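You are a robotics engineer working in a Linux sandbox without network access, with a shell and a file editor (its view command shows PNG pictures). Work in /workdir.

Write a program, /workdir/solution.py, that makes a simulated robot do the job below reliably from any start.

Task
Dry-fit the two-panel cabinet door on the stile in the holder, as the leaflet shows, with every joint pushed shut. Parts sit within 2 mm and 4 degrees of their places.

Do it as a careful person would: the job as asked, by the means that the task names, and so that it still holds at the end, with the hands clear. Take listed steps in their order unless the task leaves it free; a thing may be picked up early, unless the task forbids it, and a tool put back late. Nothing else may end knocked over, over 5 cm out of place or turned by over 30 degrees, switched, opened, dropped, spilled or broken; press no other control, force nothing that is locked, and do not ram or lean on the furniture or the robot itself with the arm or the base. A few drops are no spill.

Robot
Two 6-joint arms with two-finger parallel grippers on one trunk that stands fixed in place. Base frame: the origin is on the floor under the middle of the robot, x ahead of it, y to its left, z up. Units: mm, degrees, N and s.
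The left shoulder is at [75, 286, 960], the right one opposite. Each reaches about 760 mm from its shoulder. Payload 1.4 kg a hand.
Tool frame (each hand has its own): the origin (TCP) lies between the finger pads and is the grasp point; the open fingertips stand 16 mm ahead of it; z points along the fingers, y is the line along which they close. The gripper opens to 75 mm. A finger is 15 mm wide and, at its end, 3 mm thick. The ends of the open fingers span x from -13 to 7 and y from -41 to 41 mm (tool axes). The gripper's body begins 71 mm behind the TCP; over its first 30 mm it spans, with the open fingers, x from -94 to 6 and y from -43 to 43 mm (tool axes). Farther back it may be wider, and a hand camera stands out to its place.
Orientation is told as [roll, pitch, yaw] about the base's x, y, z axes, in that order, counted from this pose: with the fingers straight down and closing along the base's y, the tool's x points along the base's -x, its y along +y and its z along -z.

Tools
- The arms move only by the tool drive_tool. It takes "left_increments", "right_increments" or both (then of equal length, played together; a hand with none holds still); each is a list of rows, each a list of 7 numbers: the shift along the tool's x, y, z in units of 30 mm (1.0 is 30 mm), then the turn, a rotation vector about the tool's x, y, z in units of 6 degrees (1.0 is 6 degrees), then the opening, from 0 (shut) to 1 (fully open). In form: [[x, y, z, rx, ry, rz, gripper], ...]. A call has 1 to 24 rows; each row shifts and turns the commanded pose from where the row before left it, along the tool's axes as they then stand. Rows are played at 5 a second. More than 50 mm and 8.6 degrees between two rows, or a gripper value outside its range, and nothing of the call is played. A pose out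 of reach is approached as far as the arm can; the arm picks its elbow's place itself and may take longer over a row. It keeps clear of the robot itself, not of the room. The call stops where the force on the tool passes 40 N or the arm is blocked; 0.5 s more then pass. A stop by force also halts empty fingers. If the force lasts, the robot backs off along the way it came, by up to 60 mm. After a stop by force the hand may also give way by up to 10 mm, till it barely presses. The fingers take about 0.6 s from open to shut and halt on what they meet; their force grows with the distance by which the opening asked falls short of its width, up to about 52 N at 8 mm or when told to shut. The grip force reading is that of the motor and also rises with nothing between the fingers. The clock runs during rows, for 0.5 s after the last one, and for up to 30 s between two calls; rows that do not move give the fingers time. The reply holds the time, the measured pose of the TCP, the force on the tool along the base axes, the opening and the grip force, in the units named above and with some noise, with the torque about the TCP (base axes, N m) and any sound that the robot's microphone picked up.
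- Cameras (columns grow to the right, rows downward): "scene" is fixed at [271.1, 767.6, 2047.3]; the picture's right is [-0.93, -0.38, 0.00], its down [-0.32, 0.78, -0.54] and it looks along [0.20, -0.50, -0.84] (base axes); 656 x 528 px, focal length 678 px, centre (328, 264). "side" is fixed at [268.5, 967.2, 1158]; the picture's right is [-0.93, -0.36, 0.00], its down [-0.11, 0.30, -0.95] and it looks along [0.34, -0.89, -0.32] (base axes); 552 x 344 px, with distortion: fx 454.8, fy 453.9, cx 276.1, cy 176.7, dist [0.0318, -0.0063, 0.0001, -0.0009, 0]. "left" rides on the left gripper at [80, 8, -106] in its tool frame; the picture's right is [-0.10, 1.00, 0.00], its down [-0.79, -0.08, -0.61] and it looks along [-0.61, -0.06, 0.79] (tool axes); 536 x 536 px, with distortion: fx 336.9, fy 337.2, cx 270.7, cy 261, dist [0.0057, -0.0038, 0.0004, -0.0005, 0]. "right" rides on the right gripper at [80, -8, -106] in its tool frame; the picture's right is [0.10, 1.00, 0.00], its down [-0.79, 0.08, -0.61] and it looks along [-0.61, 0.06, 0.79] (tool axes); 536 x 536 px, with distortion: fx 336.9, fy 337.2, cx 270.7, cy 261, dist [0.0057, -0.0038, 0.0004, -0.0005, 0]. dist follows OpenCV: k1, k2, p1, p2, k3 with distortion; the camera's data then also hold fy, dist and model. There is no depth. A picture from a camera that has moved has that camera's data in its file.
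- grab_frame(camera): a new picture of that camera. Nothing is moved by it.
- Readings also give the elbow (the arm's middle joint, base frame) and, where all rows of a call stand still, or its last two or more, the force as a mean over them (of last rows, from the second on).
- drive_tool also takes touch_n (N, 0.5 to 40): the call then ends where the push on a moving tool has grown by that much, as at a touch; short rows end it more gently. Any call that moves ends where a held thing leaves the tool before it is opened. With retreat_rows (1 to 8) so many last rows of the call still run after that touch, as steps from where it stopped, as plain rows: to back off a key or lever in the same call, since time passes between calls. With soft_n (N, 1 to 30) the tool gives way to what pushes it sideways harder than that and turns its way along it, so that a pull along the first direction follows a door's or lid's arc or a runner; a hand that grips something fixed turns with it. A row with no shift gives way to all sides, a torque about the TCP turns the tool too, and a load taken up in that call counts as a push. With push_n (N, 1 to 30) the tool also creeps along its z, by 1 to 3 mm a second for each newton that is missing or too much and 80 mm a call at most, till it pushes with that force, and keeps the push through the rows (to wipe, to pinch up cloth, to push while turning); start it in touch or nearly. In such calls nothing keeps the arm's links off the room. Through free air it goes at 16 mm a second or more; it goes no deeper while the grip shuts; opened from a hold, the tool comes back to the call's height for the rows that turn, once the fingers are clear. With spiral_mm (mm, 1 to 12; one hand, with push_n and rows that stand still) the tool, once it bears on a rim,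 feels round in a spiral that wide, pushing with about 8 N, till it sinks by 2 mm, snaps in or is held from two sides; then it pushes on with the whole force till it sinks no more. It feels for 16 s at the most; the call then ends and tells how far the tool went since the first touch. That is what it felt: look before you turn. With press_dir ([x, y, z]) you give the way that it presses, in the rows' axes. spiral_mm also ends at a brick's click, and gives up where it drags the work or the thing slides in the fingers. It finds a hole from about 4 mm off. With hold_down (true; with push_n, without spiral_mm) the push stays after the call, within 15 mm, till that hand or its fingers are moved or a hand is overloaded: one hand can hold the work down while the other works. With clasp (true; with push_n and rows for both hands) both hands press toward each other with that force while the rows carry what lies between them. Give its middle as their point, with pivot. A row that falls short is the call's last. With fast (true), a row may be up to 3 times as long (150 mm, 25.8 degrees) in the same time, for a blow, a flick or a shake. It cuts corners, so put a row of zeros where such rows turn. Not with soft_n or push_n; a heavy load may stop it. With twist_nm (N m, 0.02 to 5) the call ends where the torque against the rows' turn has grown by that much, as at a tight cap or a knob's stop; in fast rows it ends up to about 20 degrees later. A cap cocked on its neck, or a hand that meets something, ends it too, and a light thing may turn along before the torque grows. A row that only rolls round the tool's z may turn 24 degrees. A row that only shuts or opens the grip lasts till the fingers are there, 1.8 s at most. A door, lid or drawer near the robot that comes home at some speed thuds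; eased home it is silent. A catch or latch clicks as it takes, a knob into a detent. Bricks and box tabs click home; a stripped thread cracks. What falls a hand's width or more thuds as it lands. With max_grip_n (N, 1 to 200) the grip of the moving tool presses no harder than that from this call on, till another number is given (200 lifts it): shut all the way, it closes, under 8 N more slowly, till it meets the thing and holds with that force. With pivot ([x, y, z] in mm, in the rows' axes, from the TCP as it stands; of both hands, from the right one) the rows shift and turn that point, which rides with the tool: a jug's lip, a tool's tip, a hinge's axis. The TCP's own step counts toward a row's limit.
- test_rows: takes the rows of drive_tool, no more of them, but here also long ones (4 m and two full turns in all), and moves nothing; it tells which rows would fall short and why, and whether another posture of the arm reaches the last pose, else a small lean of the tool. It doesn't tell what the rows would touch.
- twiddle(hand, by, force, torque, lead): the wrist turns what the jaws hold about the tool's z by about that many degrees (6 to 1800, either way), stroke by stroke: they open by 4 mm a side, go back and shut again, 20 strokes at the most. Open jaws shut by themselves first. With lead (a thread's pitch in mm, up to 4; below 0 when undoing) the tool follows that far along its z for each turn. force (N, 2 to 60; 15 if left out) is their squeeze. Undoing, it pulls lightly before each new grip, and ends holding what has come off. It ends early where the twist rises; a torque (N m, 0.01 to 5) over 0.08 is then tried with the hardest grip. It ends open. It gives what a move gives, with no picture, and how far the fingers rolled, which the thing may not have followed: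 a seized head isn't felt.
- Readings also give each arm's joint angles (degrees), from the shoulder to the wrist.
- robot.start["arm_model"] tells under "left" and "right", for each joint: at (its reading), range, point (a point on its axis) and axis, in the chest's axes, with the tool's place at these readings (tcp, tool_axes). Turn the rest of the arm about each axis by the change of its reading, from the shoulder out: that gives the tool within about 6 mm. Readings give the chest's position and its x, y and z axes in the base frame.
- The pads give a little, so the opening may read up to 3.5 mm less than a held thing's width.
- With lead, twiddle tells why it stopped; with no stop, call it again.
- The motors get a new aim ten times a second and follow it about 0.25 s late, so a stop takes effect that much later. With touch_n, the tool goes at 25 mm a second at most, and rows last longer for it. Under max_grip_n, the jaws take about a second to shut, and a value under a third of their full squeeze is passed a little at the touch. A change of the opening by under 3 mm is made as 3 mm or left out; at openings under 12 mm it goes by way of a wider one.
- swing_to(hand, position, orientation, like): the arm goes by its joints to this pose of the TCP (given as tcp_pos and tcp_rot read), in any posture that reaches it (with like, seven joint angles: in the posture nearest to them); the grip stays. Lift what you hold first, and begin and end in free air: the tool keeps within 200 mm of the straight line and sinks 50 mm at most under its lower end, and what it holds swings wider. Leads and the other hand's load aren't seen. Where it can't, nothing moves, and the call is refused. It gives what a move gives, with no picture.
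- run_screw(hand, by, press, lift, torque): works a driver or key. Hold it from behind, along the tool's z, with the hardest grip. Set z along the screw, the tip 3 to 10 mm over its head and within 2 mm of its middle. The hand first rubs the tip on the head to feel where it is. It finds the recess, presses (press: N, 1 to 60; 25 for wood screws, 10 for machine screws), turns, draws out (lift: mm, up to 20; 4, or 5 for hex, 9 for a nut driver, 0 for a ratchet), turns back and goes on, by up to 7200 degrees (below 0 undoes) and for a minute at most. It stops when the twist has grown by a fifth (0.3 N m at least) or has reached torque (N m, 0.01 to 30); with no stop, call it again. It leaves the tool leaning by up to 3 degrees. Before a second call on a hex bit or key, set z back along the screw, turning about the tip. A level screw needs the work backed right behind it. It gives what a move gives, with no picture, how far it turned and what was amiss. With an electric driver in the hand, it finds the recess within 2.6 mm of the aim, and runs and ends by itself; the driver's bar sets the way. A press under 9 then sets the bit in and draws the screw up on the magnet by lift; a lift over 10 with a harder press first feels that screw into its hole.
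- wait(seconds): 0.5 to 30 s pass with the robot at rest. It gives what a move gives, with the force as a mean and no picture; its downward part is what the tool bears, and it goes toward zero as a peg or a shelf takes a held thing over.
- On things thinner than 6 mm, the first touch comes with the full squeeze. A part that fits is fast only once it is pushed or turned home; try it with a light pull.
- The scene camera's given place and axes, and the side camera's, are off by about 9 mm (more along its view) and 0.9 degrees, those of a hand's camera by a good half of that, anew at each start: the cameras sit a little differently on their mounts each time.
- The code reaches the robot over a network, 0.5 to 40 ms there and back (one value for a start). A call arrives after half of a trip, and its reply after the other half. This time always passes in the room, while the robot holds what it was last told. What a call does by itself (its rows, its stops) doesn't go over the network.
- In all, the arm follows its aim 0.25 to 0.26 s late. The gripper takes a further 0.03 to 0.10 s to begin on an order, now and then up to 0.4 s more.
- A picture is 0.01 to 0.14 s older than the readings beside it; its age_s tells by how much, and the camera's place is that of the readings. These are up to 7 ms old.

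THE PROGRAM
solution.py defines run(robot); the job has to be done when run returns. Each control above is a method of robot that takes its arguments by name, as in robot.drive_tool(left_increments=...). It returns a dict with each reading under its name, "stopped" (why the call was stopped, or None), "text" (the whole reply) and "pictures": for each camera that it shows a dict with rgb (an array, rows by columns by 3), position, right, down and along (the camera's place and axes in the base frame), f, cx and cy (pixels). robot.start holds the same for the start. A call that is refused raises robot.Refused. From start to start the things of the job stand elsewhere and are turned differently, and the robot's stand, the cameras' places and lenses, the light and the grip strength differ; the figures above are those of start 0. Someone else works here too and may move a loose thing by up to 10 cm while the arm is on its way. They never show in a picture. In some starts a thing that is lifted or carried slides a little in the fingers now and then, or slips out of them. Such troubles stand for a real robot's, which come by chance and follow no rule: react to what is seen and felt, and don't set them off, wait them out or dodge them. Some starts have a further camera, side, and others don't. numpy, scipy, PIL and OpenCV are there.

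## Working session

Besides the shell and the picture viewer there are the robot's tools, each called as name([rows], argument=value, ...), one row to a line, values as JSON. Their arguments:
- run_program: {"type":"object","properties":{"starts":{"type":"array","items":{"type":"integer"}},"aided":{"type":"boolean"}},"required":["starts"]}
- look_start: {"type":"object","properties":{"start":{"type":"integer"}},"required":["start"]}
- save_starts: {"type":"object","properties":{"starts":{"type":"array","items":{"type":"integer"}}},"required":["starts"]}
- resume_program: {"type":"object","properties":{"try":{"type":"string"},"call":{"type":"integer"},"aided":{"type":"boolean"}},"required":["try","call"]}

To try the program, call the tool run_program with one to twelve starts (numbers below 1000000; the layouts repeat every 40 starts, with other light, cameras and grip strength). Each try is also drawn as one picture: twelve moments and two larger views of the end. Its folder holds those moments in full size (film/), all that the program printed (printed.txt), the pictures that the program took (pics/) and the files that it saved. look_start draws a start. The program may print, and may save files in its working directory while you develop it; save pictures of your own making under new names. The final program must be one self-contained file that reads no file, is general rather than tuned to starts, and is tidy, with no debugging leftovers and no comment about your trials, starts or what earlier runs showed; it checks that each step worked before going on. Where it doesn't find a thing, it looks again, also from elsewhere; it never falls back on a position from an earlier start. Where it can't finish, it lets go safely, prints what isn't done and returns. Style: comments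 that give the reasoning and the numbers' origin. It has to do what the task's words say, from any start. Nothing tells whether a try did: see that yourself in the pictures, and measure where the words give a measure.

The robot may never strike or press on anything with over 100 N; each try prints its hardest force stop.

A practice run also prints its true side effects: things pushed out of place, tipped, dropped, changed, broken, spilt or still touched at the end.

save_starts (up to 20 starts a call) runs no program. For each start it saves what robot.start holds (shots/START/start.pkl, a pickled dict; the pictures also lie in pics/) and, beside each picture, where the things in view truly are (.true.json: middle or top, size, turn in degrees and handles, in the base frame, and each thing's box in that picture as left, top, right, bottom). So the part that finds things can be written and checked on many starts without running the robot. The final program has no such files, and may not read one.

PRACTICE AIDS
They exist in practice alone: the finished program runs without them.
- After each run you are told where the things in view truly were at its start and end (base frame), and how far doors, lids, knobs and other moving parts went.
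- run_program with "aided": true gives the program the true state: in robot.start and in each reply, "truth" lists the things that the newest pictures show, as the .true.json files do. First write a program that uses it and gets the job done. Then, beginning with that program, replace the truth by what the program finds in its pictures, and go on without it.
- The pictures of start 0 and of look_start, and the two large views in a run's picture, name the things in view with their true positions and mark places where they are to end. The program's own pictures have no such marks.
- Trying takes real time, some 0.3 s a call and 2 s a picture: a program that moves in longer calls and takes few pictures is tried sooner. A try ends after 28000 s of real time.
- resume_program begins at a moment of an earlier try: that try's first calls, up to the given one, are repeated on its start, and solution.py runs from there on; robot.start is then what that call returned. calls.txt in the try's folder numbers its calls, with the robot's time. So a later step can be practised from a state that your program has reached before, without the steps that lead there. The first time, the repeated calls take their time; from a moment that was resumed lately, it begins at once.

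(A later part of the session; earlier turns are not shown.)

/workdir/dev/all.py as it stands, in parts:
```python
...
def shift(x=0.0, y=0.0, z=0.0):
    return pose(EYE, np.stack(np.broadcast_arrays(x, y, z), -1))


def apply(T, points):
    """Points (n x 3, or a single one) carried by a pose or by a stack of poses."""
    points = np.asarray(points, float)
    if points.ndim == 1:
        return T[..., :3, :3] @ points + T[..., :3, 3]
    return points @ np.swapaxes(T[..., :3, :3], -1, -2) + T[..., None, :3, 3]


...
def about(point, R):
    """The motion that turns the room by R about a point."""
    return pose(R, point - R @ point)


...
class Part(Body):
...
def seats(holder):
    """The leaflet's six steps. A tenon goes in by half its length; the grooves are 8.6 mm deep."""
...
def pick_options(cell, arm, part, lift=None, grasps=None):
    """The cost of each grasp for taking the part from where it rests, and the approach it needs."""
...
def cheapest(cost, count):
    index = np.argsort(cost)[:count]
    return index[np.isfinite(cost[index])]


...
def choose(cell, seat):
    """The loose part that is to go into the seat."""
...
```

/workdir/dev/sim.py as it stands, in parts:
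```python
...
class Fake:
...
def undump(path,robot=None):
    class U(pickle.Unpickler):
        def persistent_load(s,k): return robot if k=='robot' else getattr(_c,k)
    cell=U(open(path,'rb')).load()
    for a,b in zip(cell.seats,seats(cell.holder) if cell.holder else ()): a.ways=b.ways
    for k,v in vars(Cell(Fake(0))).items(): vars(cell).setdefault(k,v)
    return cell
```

```bash
cd /workdir/dev && cat > t56.py <<'E'
from sim import *
np.set_printoptions(precision=1,suppress=True,linewidth=200)
def top(cell,part,grasps=None,lift=None):
    for arm in cell.arms:
        c,a=pick_options(cell,arm,part,lift,grasps); g=grasps or part.kind.grasps
        for i in cheapest(c,3): print('  ',arm.name,'%.1f'%c[i],apply(g.T[i],PINCH),g.T[i][:3,2],a[i].lean,a[i].slant,a[i].spare)
cell=undump('../runs/049_start174/state0059.pkl',Fake(14))
for b in cell.bodies: print(b.name,b.T[:3,3],b.T[:3,0])
part=choose(cell,cell.seats[0]); print('now'); top(cell,part); top(cell,part,STILE_ENDS,10)
cell.bodies=[b for b in cell.bodies if b.shape is not PANEL]; print('stand empty'); top(cell,part); print('ends'); top(cell,part,STILE_ENDS,10)
for s in cell.seats[:-1]:
    s.part=Part(s.name.split()[-1],s.kind,s.upright); cell.door.append(s.part); cell.bodies.append(s.part)
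print('door'); top(cell,part); print('ends'); top(cell,part,STILE_ENDS,10)
cell=undump('../runs/049_start185/state0068.pkl',Fake(25))
for b in cell.bodies: print(b.name,b.T[:3,3],b.T[:3,0])
part=choose(cell,cell.seats[0]); T0=part.T
for dy,ang in ((0,0),(50,0),(100,0),(0,10),(0,20),(0,30),(0,40)):
    part.T=shift(0,dy)@about(np.array([655,245,0.]),rz(ang))@T0; print(dy,ang,part.T[:3,3]); top(cell,part)
E
python3 t56.py
```

```text
holder [646.4  66.9 774.5] [-0. -1.  0.]
leaflet [939.8 352.1 748.3] [-0.1 -1.  -0. ]
stile [ 805.5 -226.   763.2] [-0.3 -1.   0. ]
stile [537.7  45.8 750.8] [ 0. -1.  0.]
block [ 492.1 -258.   750.2] [-0.3 -1.  -0. ]
tenon [ 453.  -213.   766.4] [-0.3 -1.  -0. ]
tenon [ 501.1 -226.8  766.2] [-0.3 -1.  -0. ]
tenon [ 549.2 -240.5  766. ] [-0.3 -1.  -0. ]
tenon [ 435.2 -275.5  766.3] [-0.3 -1.  -0. ]
tenon [ 483.2 -289.3  766.1] [-0.3 -1.  -0. ]
tenon [ 531.3 -303.   766. ] [-0.3 -1.  -0. ]
stand [ 654.4 -243.7  753.4] [ 0.1 -1.   0. ]
panel [ 625.2 -248.5  818.4] [ 0.1 -1.  -0. ]
panel [ 680.6 -239.3  818.6] [ 0.1 -1.   0. ]
rail [518.9 401.  750.7] [-0.1 -1.  -0. ]
rail [469.9 297.  750.3] [ 0.3 -0.9 -0. ]
rail [627.  550.6 750.5] [-0.4 -0.9 -0. ]
now
   right 5.1 [170.5   0.   12.3] [-0.5  0.  -0.9] 47 0 43.5
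   right 5.5 [171.5   0.   11.5] [-0.7  0.  -0.7] 47 0 43.5
stand empty
ends
   right 5.0 [127.5   0.   12.3] [-0.5  0.  -0.9] 47 0 43.5
   right 5.0 [125.   0.  13.] [ 0.  0. -1.] 47 0 43.5
   right 5.1 [168.   0.  13.] [ 0.  0. -1.] 47 0 43.5
door
ends
   right 5.0 [127.5   0.   12.3] [-0.5  0.  -0.9] 47 0 43.5
   right 5.0 [125.   0.  13.] [ 0.  0. -1.] 47 0 43.5
   right 5.1 [168.   0.  13.] [ 0.  0. -1.] 47 0 43.5
holder [596.4  42.7 774.5] [-0. -1.  0.]
leaflet [911.6 430.8 741. ] [-0.1 -1.  -0. ]
stile [418.1  40.6 750.8] [ 0. -1.  0.]
stile [676.9 180.  750.4] [-0.1 -1.   0. ]
block [ 498.2 -280.   749.1] [-0.1 -1.   0. ]
tenon [ 452.7 -241.4  765.1] [-0.1 -1.   0. ]
tenon [ 502.3 -247.7  765. ] [-0.1 -1.   0. ]
tenon [ 551.9 -254.   764.9] [-0.1 -1.   0. ]
tenon [ 444.5 -305.9  765.4] [-0.1 -1.   0. ]
tenon [ 494.1 -312.2  765.3] [-0.1 -1.   0. ]
tenon [ 543.7 -318.5  765.2] [-0.1 -1.   0. ]
stand [ 672.  -296.   753.9] [ 0.5 -0.9  0. ]
panel [ 645.  -309.8  818.8] [ 0.4 -0.9  0. ]
panel [ 694.8 -284.1  819.2] [ 0.4 -0.9  0. ]
rail [546.2 391.7 750.6] [-0.1 -1.  -0. ]
rail [503.7 286.1 751.4] [ 0.2 -1.  -0. ]
rail [536.8 518.5 750.6] [ 0.1 -1.  -0. ]
0 0 [676.9 180.  750.4]
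50 0 [676.9 230.  750.4]
   left 6.0 [-33.    1.7   0. ] [ 0.5 -0.9  0. ] 13 25 23.5
   left 6.3 [-61.4   1.4   0. ] [ 0.7 -0.7  0. ] 13 25 23.5
100 0 [676.9 280.  750.4]
   left 6.0 [-59.    1.7   0. ] [-0.5 -0.9  0. ] 13 -25 23.5
   left 6.1 [-31.5   1.9   0. ] [-0.3 -1.   0. ] 13 -25 23.5
   left 6.3 [-59.5   1.9   0. ] [-0.3 -1.   0. ] 13 -25 23.5
0 10 [687.8 184.8 750.4]
   left 4.3 [-61.    1.7   0. ] [ 0.5 -0.9  0. ] 13 16 19.0
0 20 [697.8 191.4 750.4]
   left 2.6 [-61.4   1.4   0. ] [ 0.7 -0.7  0. ] 13 0 11.0
   left 2.7 [-61.    1.7   0. ] [ 0.5 -0.9  0. ] 13 8 20.0
   left 2.9 [-60.5   1.9   0. ] [ 0.3 -1.   0. ] 13 8 20.0
0 30 [706.4 199.6 750.4]
   left 1.7 [-61.    1.7   0. ] [ 0.5 -0.9  0. ] 10 0 25.0
   left 2.7 [-61.4   1.4   0. ] [ 0.7 -0.7  0. ] 13 -8 20.0
   left 2.9 [-61.    1.7   0. ] [ 0.5 -0.9  0. ] 13 8 20.0
0 40 [713.5 209.2 750.4]
   left 2.0 [-61.    1.7   0. ] [ 0.5 -0.9  0. ] 13 0 16.0
   left 3.8 [-61.4   1.4   0. ] [ 0.7 -0.7  0. ] 7 16 18.0
```

```bash
cd /workdir && grep -n "def first_hit" -A22 src/*.py | cut -d- -f3- ; grep -n "class Fit" -A95 src/c_vision.py | cut -d- -f2-; grep -n "STILE_ENDS\|LEANING\|reach_for\|draw_near" src/*.py; cp -r src /tmp/src_before_050
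```

```text
    """Where each ray from the eye first meets a body; 1 is the place of the ray's point."""
    first = np.full(len(points), np.inf)
    for body in bodies:
        back = inv(body.T)
        origin = apply(back, eye)
        rays = apply(back, points) - origin
        for planes in body.shape.planes:
            height = planes[:, :3] @ origin + planes[:, 3] - grow
            rate = rays @ planes[:, :3].T
            t = -height / np.where(np.abs(rate) < 1e-9, 1e-9, rate)
            enter = np.where(rate <= -1e-9, t, -np.inf).max(1)
            leave = np.where(rate > -1e-9, t, np.inf).min(1)
            first = np.where((enter < leave) & (enter > 0), np.minimum(first, enter), first)
    return first


class Edges:
    """The edge samples of one body that one view should show."""

    def __init__(self, view, body, scene):
        self.view, self.body = view, body
        shape, T, eye = body.shape, body.T, view.T[:3, 3]
140:class Fit:
    """Moves the members of the freedoms to where the edges of `bodies` match the views best."""

    STEP = 0.5                          # pixels between two samples of a profile
    CLUSTER = 0.2                       # neighbouring samples err together, so each counts less

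    def __init__(self, views, bodies, scene, freedoms, reach=12):
        self.views, self.bodies, self.scene, self.freedoms = views, bodies, scene, freedoms
        self.origin = {m: m.T for f in freedoms for m in f.members}
        self.x = np.zeros(sum(len(f.x) for f in freedoms))
        self.rng = np.random.default_rng(0)
        while reach > 5:
            self.improve(reach, starts=40)
            reach = reach / 2.5
        self.improve(4)
        self.improve(2.5)

    def place(self, x):
        self.x, at = x, 0
        for member, T in self.origin.items():
            member.T = T
        for freedom in self.freedoms:
            freedom.x = x[at:at + len(freedom.x)]
            at += len(freedom.x)
            motion = freedom.motion()
            for member in freedom.members:
                member.T = motion @ member.T

    def improve(self, reach, starts=1):
        """One linearised round: find the peaks across all edges, then the x that meets most."""
        self.edges = [Edges(v, b, self.scene) for v in self.views for b in self.bodies]
        offsets = np.arange(-int(reach) - 1, int(reach) + 1.01, self.STEP)
        profile, gain = np.concatenate([e.profiles(offsets) for e in self.edges], 1)
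        weight = np.concatenate([e.weight for e in self.edges])
        size = len(self.x)
        self.matched, self.information, self.score = np.zeros(len(weight)), np.eye(size), 0.0
        if not len(weight):
            return
        J = np.vstack([np.hstack([f.jacobian(e) for f in self.freedoms] + [e.P[:, :0]])
                       for e in self.edges])
        peak_at, peak_trust = self.nearest_peaks(profile, gain, offsets)
        rows = np.arange(len(weight))

        def lookup(dx):
            moved = dx @ J.T
            column = np.clip((moved - offsets[0]) / self.STEP + 0.5, 0, len(offsets) - 1).astype(int)
            return peak_at[rows, column] - moved, peak_trust[rows, column] * weight

        def merit(dx, width):
            miss, trust = lookup(dx)
            prior = ((self.x + dx) ** 2).sum(1) / 2
            return (trust / (1 + (miss / width) ** 2)).sum(1) - prior / 0.6

        dx, widths = np.zeros((1, size)), (1.2, 0.8, 0.6, 0.5)
        if starts > 1 and size:
            # Starting guesses follow the prior, cut down to what the profiles can tell.
            spread = np.eye(size) + J.T @ (J * weight[:, None]) / weight.sum() * 12 / reach ** 2
            dx = self.rng.normal(size=(1200, size)) @ np.linalg.cholesky(np.linalg.inv(spread)).T
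            dx[0] = 0
            rank = merit(dx, 1 + reach / 12)
            rank[0] = np.inf
            dx = dx[np.argsort(-rank)[:starts]]
            widths = np.geomspace(1 + reach / 8, 0.7, 7)
        for width in widths:
            miss, trust = lookup(dx)
            w = trust / (1 + (miss / (1.5 * width)) ** 2) ** 2 * self.CLUSTER / width ** 2
            H = np.swapaxes(J * w[:, :, None], 1, 2) @ J + np.eye(size)
            dx = dx + np.linalg.solve(H, ((w * miss) @ J - self.x - dx)[..., None])[..., 0]
        merits = merit(dx, 0.9)
        best = int(np.argmax(merits))
        miss, trust = lookup(dx[best:best + 1])
        self.matched = (trust / (1 + (miss / 1.2) ** 4))[0]
        self.information, self.score = H[best], merits[best]
        self.place(self.x + dx[best])

    def nearest_peaks(self, profile, gain, offsets):
        """For each offset the most attractive peak near it, and how far to trust that peak."""
        left, mid, right = profile[:, :-2], profile[:, 1:-1], profile[:, 2:]
        height = np.where((mid >= left) & (mid > right) & (mid > 2), mid * gain[:, 1:-1], 0)
        place = offsets[1:-1] + self.STEP / 2 * (left - right) / np.minimum(left - 2 * mid + right,
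                                                                            -1e-6)
        # Wood grain gives slopes of up to about 5 levels a pixel, true edges mostly over 12.
        trust = np.minimum(height / 12, 1) ** 1.5 * np.sqrt(
            height / np.maximum(cv2.dilate(height, np.ones((1, 13))), 1e-6))
        order = np.argsort(-height, axis=1)[:, :min(2 + len(offsets) // 10, 10)]
        place, trust = (np.take_along_axis(a, order, 1)[:, None] for a in (place, trust))
        pick = (trust / (1.5 + np.abs(place - offsets[:, None]))).argmax(2)
        return (np.take_along_axis(place[:, 0], pick, 1), np.take_along_axis(trust[:, 0], pick, 1))

    def support(self, bodies=None, view=None):
        """The share of the expected edge length that was found, and that length in samples."""
        found = expected = at = 0
        for e in self.edges:
            if (bodies is None or e.body in bodies) and view in (None, e.view):
                found += self.matched[at:at + len(e.weight)].sum()
                expected += e.weight.sum()
src/f_parts.py:81:STILE_ENDS = Kind(STILE, 0.75, HALF_TURNS[:2], stile_grasps(88, 125, 168)).grasps
src/h_plan.py:54:LEANING = [Approach(lean, 0, 20 + lean / 2) for lean in (10, 20, 30, 40, 47)]
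src/h_plan.py:63:    others = LEANING if part.jammed or part in cell.door else (LEANING + SKEWED) * (part.kind is STILE_KIND)
src/i_skills.py:65:def reach_for(cell, arm, part, grasp, approach):
src/i_skills.py:80:    reach_for(cell, arm, part, grasp, plan.approach)
src/i_skills.py:147:        costs, approaches = pick_options(cell, arm, part, 10, STILE_ENDS)
src/i_skills.py:150:            grasp = STILE_ENDS[i]
src/i_skills.py:151:            first, lasts = approaches[i].pose(arm, start, grasp), LEANING[0].pose(arm, places, grasp)
src/i_skills.py:165:def draw_near(cell, part):
src/i_skills.py:171:    reach_for(cell, arm, part, grasp, approach)
src/i_skills.py:172:    first, last, part.examined = arm.tool(), LEANING[0].pose(arm, place, grasp), False
src/l_job.py:50:                draw_near(cell, part)
```

```bash
cd /workdir; wc -l src/*; cat src/k_finding.py
```

```text
     8 src/0_header.txt
   100 src/a_geometry.py
   183 src/b_shapes.py
   248 src/c_vision.py
   159 src/d_hand.py
   301 src/e_arm.py
   209 src/f_parts.py
   391 src/g_cell.py
   234 src/h_plan.py
   363 src/i_skills.py
   505 src/j_fitting.py
   417 src/k_finding.py
   143 src/l_job.py
  3261 total


# ---------------------------------------------------------------------------
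# Finding things anywhere on the bench
# ---------------------------------------------------------------------------

BENCH = np.array([(-275, -640), (400, 640)])        # the bench top, measured from the holder
WORKTOP = np.array([(-275, -620), (270, 620)])      # that part of it where an arm can get at things
REACHED = np.array([(-175, -250), (175, 250)])      # where a holder can be, measured from MIDDLE
SURE, LIKELY = 0.55, 0.38                           # true finds have a merit of 0.5 to 0.9
MOUNTING = np.array([9, 9, 15, 0.9, 0.9, 0.9])      # how far the scene camera is off its data
GROOVE_SHADE = 0.9                                  # grooves show darker than this, grain lighter
UNKNOWN = 0.35                                      # the share of any colour where nothing is seen


def ramp(value, low, high):
    return np.clip((value - low) / (high - low), 0, 1)


def materials(view, centre):
    """How much each pixel looks like each material. The grey bench sets the white balance."""
    rgb = cv2.GaussianBlur(view.rgb.astype(np.float32), (0, 0), 1.0) + 1
    spots = np.column_stack(grid(range(-200, 300, 10), range(-560, 561, 10), [TABLE])) + (*centre, 0)
    u, v = view.project(spots[view.shows(spots)]).astype(int).T
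    samples = rgb[v, u][np.argsort(rgb[v, u].sum(1))]
    clipped = ramp(rgb.max(2), 225, 250)                # overexposed wood turns white
    rgb /= np.median(samples[len(samples) // 10:len(samples) * 6 // 10], axis=0)
    light, (r, g, b) = rgb.mean(2), np.moveaxis(rgb / rgb.sum(2, keepdims=True), 2, 0)
    # Against the bench, r - b is 0.06 to 0.2 for wood and over 0.26 for the stained panels.
    orange, red = ramp(r - b, 0.21, 0.27), ramp(r - g, 0.32, 0.4)
    wood = ramp(r - b + 0.05 * clipped, 0.035, 0.075) * (1 - orange)
    return {"wood": wood * ramp(light, 1.1, 1.9),
            "beech": ramp(r - b + 0.05 * clipped, 0.06, 0.1) * ramp(light, 1.3, 2.0),
            "brown": wood * (1 - ramp(light, 1.9, 2.4)), "orange": orange * (1 - red),
            "white": (1 - ramp(r - b, 0.1, 0.16)) * ramp(light, 1.6, 2.4)}


def sample(view, image, points):
    """The image's values where the points are seen (... x n x 3)."""
    uv = view.project(points.astype(np.float32)).astype(np.float32).reshape(-1, points.shape[-2], 2)
    values = [cv2.remap(image, uv[at:at + 30000], None, cv2.INTER_NEAREST, borderValue=UNKNOWN)
              for at in range(0, len(uv), 30000)]
    return np.concatenate(values).reshape(points.shape[:-1])


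def carried(group, motion):
    """Copies of a group of bodies, moved; the first carries the others."""
    copies = [copy.copy(body) for body in group]
    for body in copies:
        body.T, body.carrier = motion @ body.T, None if body is copies[0] else copies[0]
    return copies


def surface(body):
    """Points spread over a body's top, or over its face if it is a sheet."""
    points = np.column_stack(grid(*[np.linspace(-0.75, 0.75, 3 + int(h / 60)) * h
                                    for h in body.shape.half])) + body.shape.middle
    if body.shape is LEAFLET:
        points[:, 1] = 0.57 * points[:, 2] - 96
    points = apply(body.T, points)
    if body.shape is not LEAFLET and body.carrier is None:
        points[:, 2] = apply(body.T, body.shape.hulls[0])[:, 2].max()
    elif body.carrier:
        points = points[points[:, 2] > points[:, 2].mean() + 1]
    return np.unique(points.round(), axis=0)


class Search:
    """Looks through one picture. What known bodies cover counts neither for nor against a find."""

    def __init__(self, cell, view):
        self.cell, self.view = cell, view
        self.colours = materials(view, cell.centre)

    def uncovered(self, but=()):
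        covered = np.zeros(self.view.rgb.shape[:2], np.uint8)
        for body in self.cell.bodies + self.view.screens:
            for hull in body.shape.hulls if body not in but else ():
                points = apply(body.T, hull)
                if (apply(inv(self.view.T), points)[:, 2] > 5).all():
                    cv2.fillConvexPoly(covered, cv2.convexHull(
                        self.view.project(points).round().astype(np.int32)), 1)
        return {name: np.where(covered, UNKNOWN, image) for name, image in self.colours.items()}

    def filling(self, colours, group, places):
        """How well the bodies' own colours fill them, with the group shifted to each place."""
        return np.mean([sample(self.view, colours[body.shape.colour], surface(body) + places[:, None])
                        .mean(1) for body in group], 0)

    def guesses(self, colours, group, count):
        """The likeliest places for a group: its colours lie inside its outline, and not outside."""
        view, found, kept = copy.copy(self.view), [], []
        view.screens, size = [], norm(group[0].shape.half[:2] if group[0].shape is LEAFLET
                                      else group[0].shape.half)
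        step = np.clip(size / 12, 3, 12)
        area = self.cell.centre + {HOLDER: REACHED, LEAFLET: BENCH}.get(group[0].shape, WORKTOP)
        places = np.column_stack(grid(*(np.arange(*ends, step) for ends in area.T), [0]))
        middle = sample(view, cv2.dilate(colours[group[-1].shape.colour], np.ones((9, 9))),
                        (places + group[0].T[:3, 3] + Z * group[0].shape.middle[2])[:, None])
        places = places[(middle[:, 0] >= UNKNOWN) | (len(group) > 1)]
        eye, sight = view.T[:3, 3], view.T[:3, 2]
        ahead = (eye + sight * (TABLE - eye[2]) / min(sight[2], -0.3)) * (1, 1, 0)
        lopsided = norm(sum(body.T[:2, 3] for body in group)) > 12      # a tray that is partly empty
        for yaw in np.arange(-180, 180 * lopsided, min(step / size / DEG, 15)) if len(places) else ():
            turned = carried(group, pose(rz(yaw)))
            filled = self.filling(colours, turned, places)
            index = np.argsort(-filled)[:1500]
            near, score = places[index], filled[index] / 2
            probe = carried(turned, shift(*ahead))
            for body in probe:
                edges = Edges(view, body, probe)
                index = np.flatnonzero(edges.outline)
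                index = index[::len(index) // 36 + 1]
                for sign in (1, -1) if len(index) else ():
                    points = edges.P[index] - ahead - sign * 0.75 * step * unit(edges.rate[index])
                    score += sign / len(probe) * sample(view, colours[body.shape.colour],
                                                        points + near[:, None]).mean(1)
            found += [(score[i], *near[i, :2], yaw) for i in np.argsort(-score)[:60]]
        for _, x, y, yaw in sorted(found, reverse=True):
            if len(kept) < count and all(np.hypot(x - a, y - b) + abs(np.sin((yaw - c) * DEG)) * size
                                         > 2 * step for a, b, c in kept):
                kept.append((x, y, yaw))
                yield carried(group, pose(rz(yaw), (x, y, 0)))

    def likeness(self, colours, group):
        """Near 1 if a group's colours fill it and, for a loose part, do not go on past its ends."""
        lead, spill = group[0], 0
        if isinstance(lead, Part):
            line = np.outer((8, 14, 20, 26) + lead.shape.half.max(), EYE[lead.shape.half.argmax()])
            spill = sample(self.view, colours[lead.shape.colour], apply(lead.T, [line, -line])).mean(1)
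        return np.sqrt(self.filling(colours, group, 0 * EYE)[0]) * (1 - ramp(np.max(spill), 0.6, 1) / 3)

    def merit(self, group, colours, mm=6):
        """Fits a group to the picture; near 1 if all its edges and its colours are there."""
        lead = group[0]
        # Until the holder is found, the camera's own error goes into the bench's height and tilt.
        level = [mm / 6, 0.3, 0.3] if self.cell.holder else [12, 1.5, 1.5]
        freedom = Freedom(group, pose(EYE, lead.T[:3, 3]),
                          [mm, mm, *level, min(mm, 9) / norm(lead.shape.half) / DEG])
        scene = list(dict.fromkeys(self.cell.bodies + group))
        share, length = Fit([self.view], group, scene, [freedom], mm).support()
        return share * length / (length + 2) * self.likeness(colours, group)

    def gone(self, group):
        """Whether a group should show in the picture, and does not."""
        points, eye = surface(group[0]), self.view.T[:3, 3]
        others = [body for body in self.cell.bodies if body not in group] + self.view.screens
        if (self.view.shows(points) & (first_hit(eye, points, others) > 1)).mean() < 0.6:
            return False
        before = [body.T for body in group]
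        merit = self.merit(group, self.uncovered(group), 5 if group[0].examined else 12)
        moved = norm(before[0][:3, 3] - group[0].T[:3, 3])
        if merit < 0.5 or moved > 4: say('still', group[0].name, '%.2f' % merit, moved.round())
        if group[0].examined and moved < 8:     # what the hands' cameras told is more exact
            for body, T in zip(group, before):
                body.T = T
        else:
            group[0].examined = False
        return merit < 0.75 * LIKELY

    def best(self, group):
        """The merit of the group's likeliest place, in any of its stances, and a copy of it there."""
        colours, cell = self.uncovered(), self.cell
        lead = group[0]
        rivals = [(self.merit(guess, colours, max(6, norm(lead.shape.half) / 12)), guess)
                  for stance in stances(group)
                  for guess in self.guesses(colours, stance, 4 if cell.holder else 12)]
        rivals = [(merit, guess) for merit, guess in rivals if not overlaps(core(guess[0]), cell.bodies) and (
            not isinstance(lead, Part) or abs(at_rest(cell, guess[0]) - guess[0].T)[2, 3] < 7)]
        # A part may also be in the seat that is next to be filled, or have dropped back into its tray.
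        places = [(seat.T, None) for seat in cell.open_seats()[:1] if seat.kind.shape is lead.shape]
        if isinstance(lead, Part) and lead.home and lead.home[0] in cell.bodies:
            places.append((lead.home[0].T @ lead.home[1], lead.home[0]))
        for T, tray in places:
            guess = [Body(lead.name, lead.shape, T, tray)]
            if not overlaps(core(guess[0]), [body for body in cell.bodies if body.shape is lead.shape]):
                rivals.append((self.merit(guess, self.uncovered([tray, cell.holder]), 1.5), guess))
        # A find that a close look has not borne out is trusted less the next time.
        rivals = [(merit - 0.12 * sum(name == lead.name and norm(place - guess[0].T[:3, 3]) < 30
                                      for name, place in cell.mirages), guess) for merit, guess in rivals]
        merit, found = max(rivals, key=lambda rival: rival[0], default=(0, None))
        say('find', group[0].name, '%.2f' % merit, found and log6(found[0].T))
        return merit, found


def find(cell, group, pictures, allowance=0.0):
    """Goes through the pictures until one shows the group for sure; else the best find must do.

    Returns the view in which it was found, or None.
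    """
    best, found, view = LIKELY - allowance, [], None
    for search in pictures:
        merit, guess = search.best(group)
        if merit > best:
            best, found, view = merit, guess, search.view
        if best > SURE - allowance:
            break
    if found:
        for body, twin in zip(group, found):
            body.T = twin.T
        group[0].carrier = found[0].carrier
        cell.bodies += group
        cell.missing[:] = [other for other in cell.missing if other[0] is not group[0]]
    return view


def stances(group):
    """The ways in which a group can rest, each placed at the origin.

    A stile may also be on the holder's plate, or have toppled onto its blocks.
    """
    lead = group[0]
    if not isinstance(lead, Part):
        return [carried(group, shift(z=lead.T[2, 3]) @ inv(lead.T))]
    ways = [(rx(90), 0), (EYE, 0)] + {STILE: [(rx(90), PLATE), (EYE, PLATE), (rx(90), PLATE + BLOCKS)],
                                      PANEL: []}.get(lead.shape, [(ry(90), 0)])
    return [[Body(lead.name, lead.shape, pose(R, Z * (TABLE + up + np.abs(R[2]) @ lead.shape.half)))]
            for R, up in ways]


def core(body):
    axis = body.shape.half.argmax()
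    return apply(body.T, body.shape.middle
                 + np.outer(np.linspace(-0.8, 0.8, 20), EYE[axis] * body.shape.half))


def at_rest(cell, body):
    """The body's pose when it is set down on the bench, or on the holder if it is over that."""
    along, across, _ = np.abs(apply(inv(cell.holder.T), core(body))).T
    height = TABLE + PLATE * ((along < HOLDER.half[0]) & (across < HOLDER.half[1])).any()
    if abs(body.T[2, 1]) > 0.7 and ((np.abs(along - 110) < 30) & (across < 34)).any():
        height += BLOCKS                # lying flat, it does not fit between them
    return shift(z=height + np.abs(body.T[2, :3]) @ body.shape.half - body.T[2, 3]) @ body.T


def scene_view(cell):
    """A picture from the scene camera, which is first set right against what is well known."""
    for arm in cell.arms:
        cell.park(arm)
    view = cell.picture("scene")
    known = [body for body in cell.bodies if (body.carrier or body).examined]
    share = 1.0 if cell.scene is None else 0.5
    view.T = view.T if cell.scene is None else cell.scene
    if known:
        fit = Fit([view], known, cell.bodies, [Freedom([view], view.T, share * MOUNTING)], 25 * share)
        if fit.support()[0] < 0.4:
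            fit.place(0 * fit.x)
        cell.scene = view.T
    return view


def searches(cell):
    """One picture after the other: the hands' cameras look where the scene camera is not enough."""
    yield Search(cell, scene_view(cell))
    for x, y in ((110, 0), (-90, 0), (-90, 300), (200, 300), (-90, -330), (150, -330)):
        arm = cell.right if y < 0 else cell.left
        with contextlib.suppress(Setback):
            cell.park(arm.other)
            calibrate(cell, arm)
            points = (*cell.centre, TABLE) + corners((x - 90, y - 130, 0), (x + 90, y + 130, 0))
            cell.watch(arm, points, dips=(40, 52, 64), ranges=(340, 420, 500))
            views = [cell.view(arm)]
            if cell.holder:
                cell.look([arm], views=views)
            yield Search(cell, views[0])


def survey(cell):
    """Checks that everything is still where it was, searches for what is not, and examines that."""
    def needed(group):
        return group[-1].shape not in (BLOCK, STAND) or group[0] in cell.displaced

    def size(body):
        return norm(body.shape.half)

    for _ in range(3):
        pictures, = itertools.tee(searches(cell), 1)    # each copy of this begins at the first one
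        first = next(copy.copy(pictures))
        for body in cell.leaders():
            if not (body.jammed and body.examined) and first.gone(cell.group(body)):
                cell.lose(body)
        # Big things come first, as a small one may look like a piece of a big one.
        for group in sorted(cell.missing, key=lambda group: -size(group[0])):
            find(cell, group, copy.copy(pictures) if needed(group) else [first])
        for arm in cell.arms:
            calibrate(cell, arm)
        for body in sorted(cell.leaders(), key=lambda body: body.T[1, 3]):
            if not body.examined and body.shape is not LEAFLET:
                examine(cell, body)
        lacking = [group[0] for group in cell.missing if needed(group)]
        if not lacking:
            return
    for body in cell.leaders():
        if isinstance(body, Part) and size(body) < max(map(size, lacking)):
            cell.lose(body)
    del cell.mirages[::2]
    raise Setback("not found: " + ", ".join(body.name for body in lacking))


def find_holder(cell):
    """All else is measured from the holder, so an error in its place does no harm."""
    cell.holder, cell.scene, cell.bodies = None, None, []
    holder = Body("holder", HOLDER, shift(z=TABLE + 34.5))
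    view = find(cell, [holder], searches(cell), 0.05)
    if not view:
        raise Setback("the holder is not found")
    # It stands level on the bench; that it seems not to is the camera's error.
    level = pose(rz(log6(holder.T)[5]), (*holder.T[:2, 3], TABLE + 34.5))
    view.T, holder.T = level @ inv(holder.T) @ view.T, level
    Fit([view], [holder], [holder], [on_bench(holder, 30, 3), Freedom([view], view.T, MOUNTING)], 6)
    cell.holder, cell.seats, holder.examined = holder, seats(holder), True
    cell.mirages.append((holder.name, holder.T[:3, 3]))


def calibrate(cell, arm):
    """Learns where the arm's camera and fingers truly are, from five views of the holder."""
    postures = []
    if not arm.mounted:
        cell.park(arm.other)
        cell.find_fingers(arm)
    while cell.holder and len(arm.sightings) < 5:
        cell.park(arm.other)
        if len(postures) == 10:
            raise Setback(f"the {arm.name} camera does not find the holder")
        cell.watch(arm, apply(cell.holder.T, np.outer((-150, -50, 50, 150), X)), fresh=postures,
                   ranges=(190, 260, 340, 420))
        postures.append(arm.q)
        cell.look([arm], [], 30 if arm.sightings else 70)


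def groove_contrast(cell, views, part):
    """Above zero if a part's only groove is on the face where it is thought to be, else below.

    A face's middle is compared with its rims, which works in the shade too, where edges fade.
    """
    half, total = part.shape.half, 0
    along, out = (X, Z) if part.shape is STILE else (Z, X)
    for view, side in itertools.product(views, (1, -1)):
        line = np.outer(np.linspace(-0.85, 0.85, 40), along * half) + side * out * half
        strips = apply(part.T, line + np.outer((-6.8, 6.8, -2, 0, 2), Y)[:, None])
        eye, (a, b) = view.T[:3, 3], view.project(strips[:2])
        seen = np.abs((unit(np.gradient(a, axis=0)) * (b - a)[:, ::-1]) @ (1, -1)) > 7     # pixels wide
        for strip in strips[:2]:
            seen &= (view.shows(strip) & (first_hit(eye, strip, cell.bodies) > 1)
                     & (first_hit(eye, strip, view.screens, 2) > 1))
        if seen.sum() > 10:
            light = np.median(sample(view, view.channels[..., 0], strips[:, seen]), 1)
            total += side * (GROOVE_SHADE - light[2:].min() / light[:2].mean())
            say('groove', part.name, side, seen.sum(), light, '%.2f' % (light[2:].min() / light[:2].mean()))
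    return total


def rivals(cell, part):
    """All the ways in which a part that was seen from afar may truly lie, with their freedoms."""
    axis = part.shape.half.argmax()
    kinds = (NARROW_KIND, WIDE_KIND) if part.name == "rail" else (part.kind,)
    start = part.T
    for kind, roll in itertools.product(kinds, range(0, 360, 30)):
        rolled = start @ pose(turn(axis, roll))
        if roll < 180 or kind in (STILE_KIND, NARROW_KIND):
            part.kind, part.T = kind, rolled
            if roll % 90 == 0:
                part.T = at_rest(cell, part)
                yield cell.resting(part, 5), 1.0
            # It may also be propped up on something, which is less likely.
            part.T = rolled
            yield Freedom([part], rolled, [5, 5, 5, *(3 + 6 * EYE[axis])]), 0.93


def examine(cell, body):
    """A close look from the side shows just how a thing lies, and which face has the grooves."""
    group, postures, single = cell.group(body), [], isinstance(body, Part)
    found, grooved = body.T[:3, 3], 0 * Z       # the way that the groove faces, summed over the views
    arms = sorted(cell.arms, key=lambda arm: -arm.side * (body.T[1, 3] - cell.holder.T[1, 3]))
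    # Seen from above, a groove's lit wall looks like the wood beside it.
    low = (24, 32) if single else (40, 52)
    for arm, dips in ((arms[0], low), (arms[0], (36, 48)), (arms[1], low), (arms[0], (44, 60))):
        cell.park(arm.other)
        try:
            cell.watch(arm, np.vstack([apply(b.T, b.shape.vertices) for b in group]), fresh=postures,
                       across=[body.T[:3, body.shape.half.argmax()] * single], dips=dips,
                       ranges=(220, 280, 350, 420))
        except Setback:
            continue
        postures.append(arm.q)
        views = [cell.view(arm)]
        cell.look([arm], views=views)
        fit = Fit(views, group, cell.bodies, cell.loose(body, 12), 45)
        (share, length), clear = fit.support(), True
        if single:
            results = []
            for freedom, likelihood in rivals(cell, body):
                trial = Fit(views, group, cell.bodies, [freedom], 14)
                results.append((trial.evidence(group) * likelihood, trial.support(), body.kind, body.T))
            evidence, (share, length), body.kind, body.T = max(results, key=lambda result: result[0])
            margin = min(evidence - e for e, _, kind, T in results
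                         if kind is not body.kind or abs(T[:3, 1] @ body.T[:3, 1]) < 0.77)
            clear = margin > 0.02 * evidence + 1
            if body.kind.lopsided:
                out = body.T[:3, 2 if body.shape is STILE else 0]
                grooved = grooved + groove_contrast(cell, views, body) * out
                body.T = body.T if grooved @ out >= 0 else body.T @ TWIST
                clear &= abs(grooved @ out) > 0.06 or dips[0] > 40
            say('   ', 'ev %.0f margin %.1f' % (evidence, margin), body.shape.half)
        search = Search(cell, views[0])
        likeness = search.likeness(search.uncovered(group), group)
        say('examine', body.name, arm.name, 'share %.2f/%d like %.2f' % (share, length, likeness), log6(body.T)); show(views, group, cell.bodies)
        # The dark trays' edges are faint; in front of a known body the colours tell little.
        if (share * likeness < (0.6 if single and share < 0.88 else 0.35 if single else 0.4)
                or length < norm(body.shape.half) / 2
                or overlaps(core(body), [other for other in cell.bodies if other not in group])):
            fit.place(0 * fit.x)
        elif clear:
            body.examined = True
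            return
    cell.mirages.append((body.name, found))
    cell.lose(body)
```

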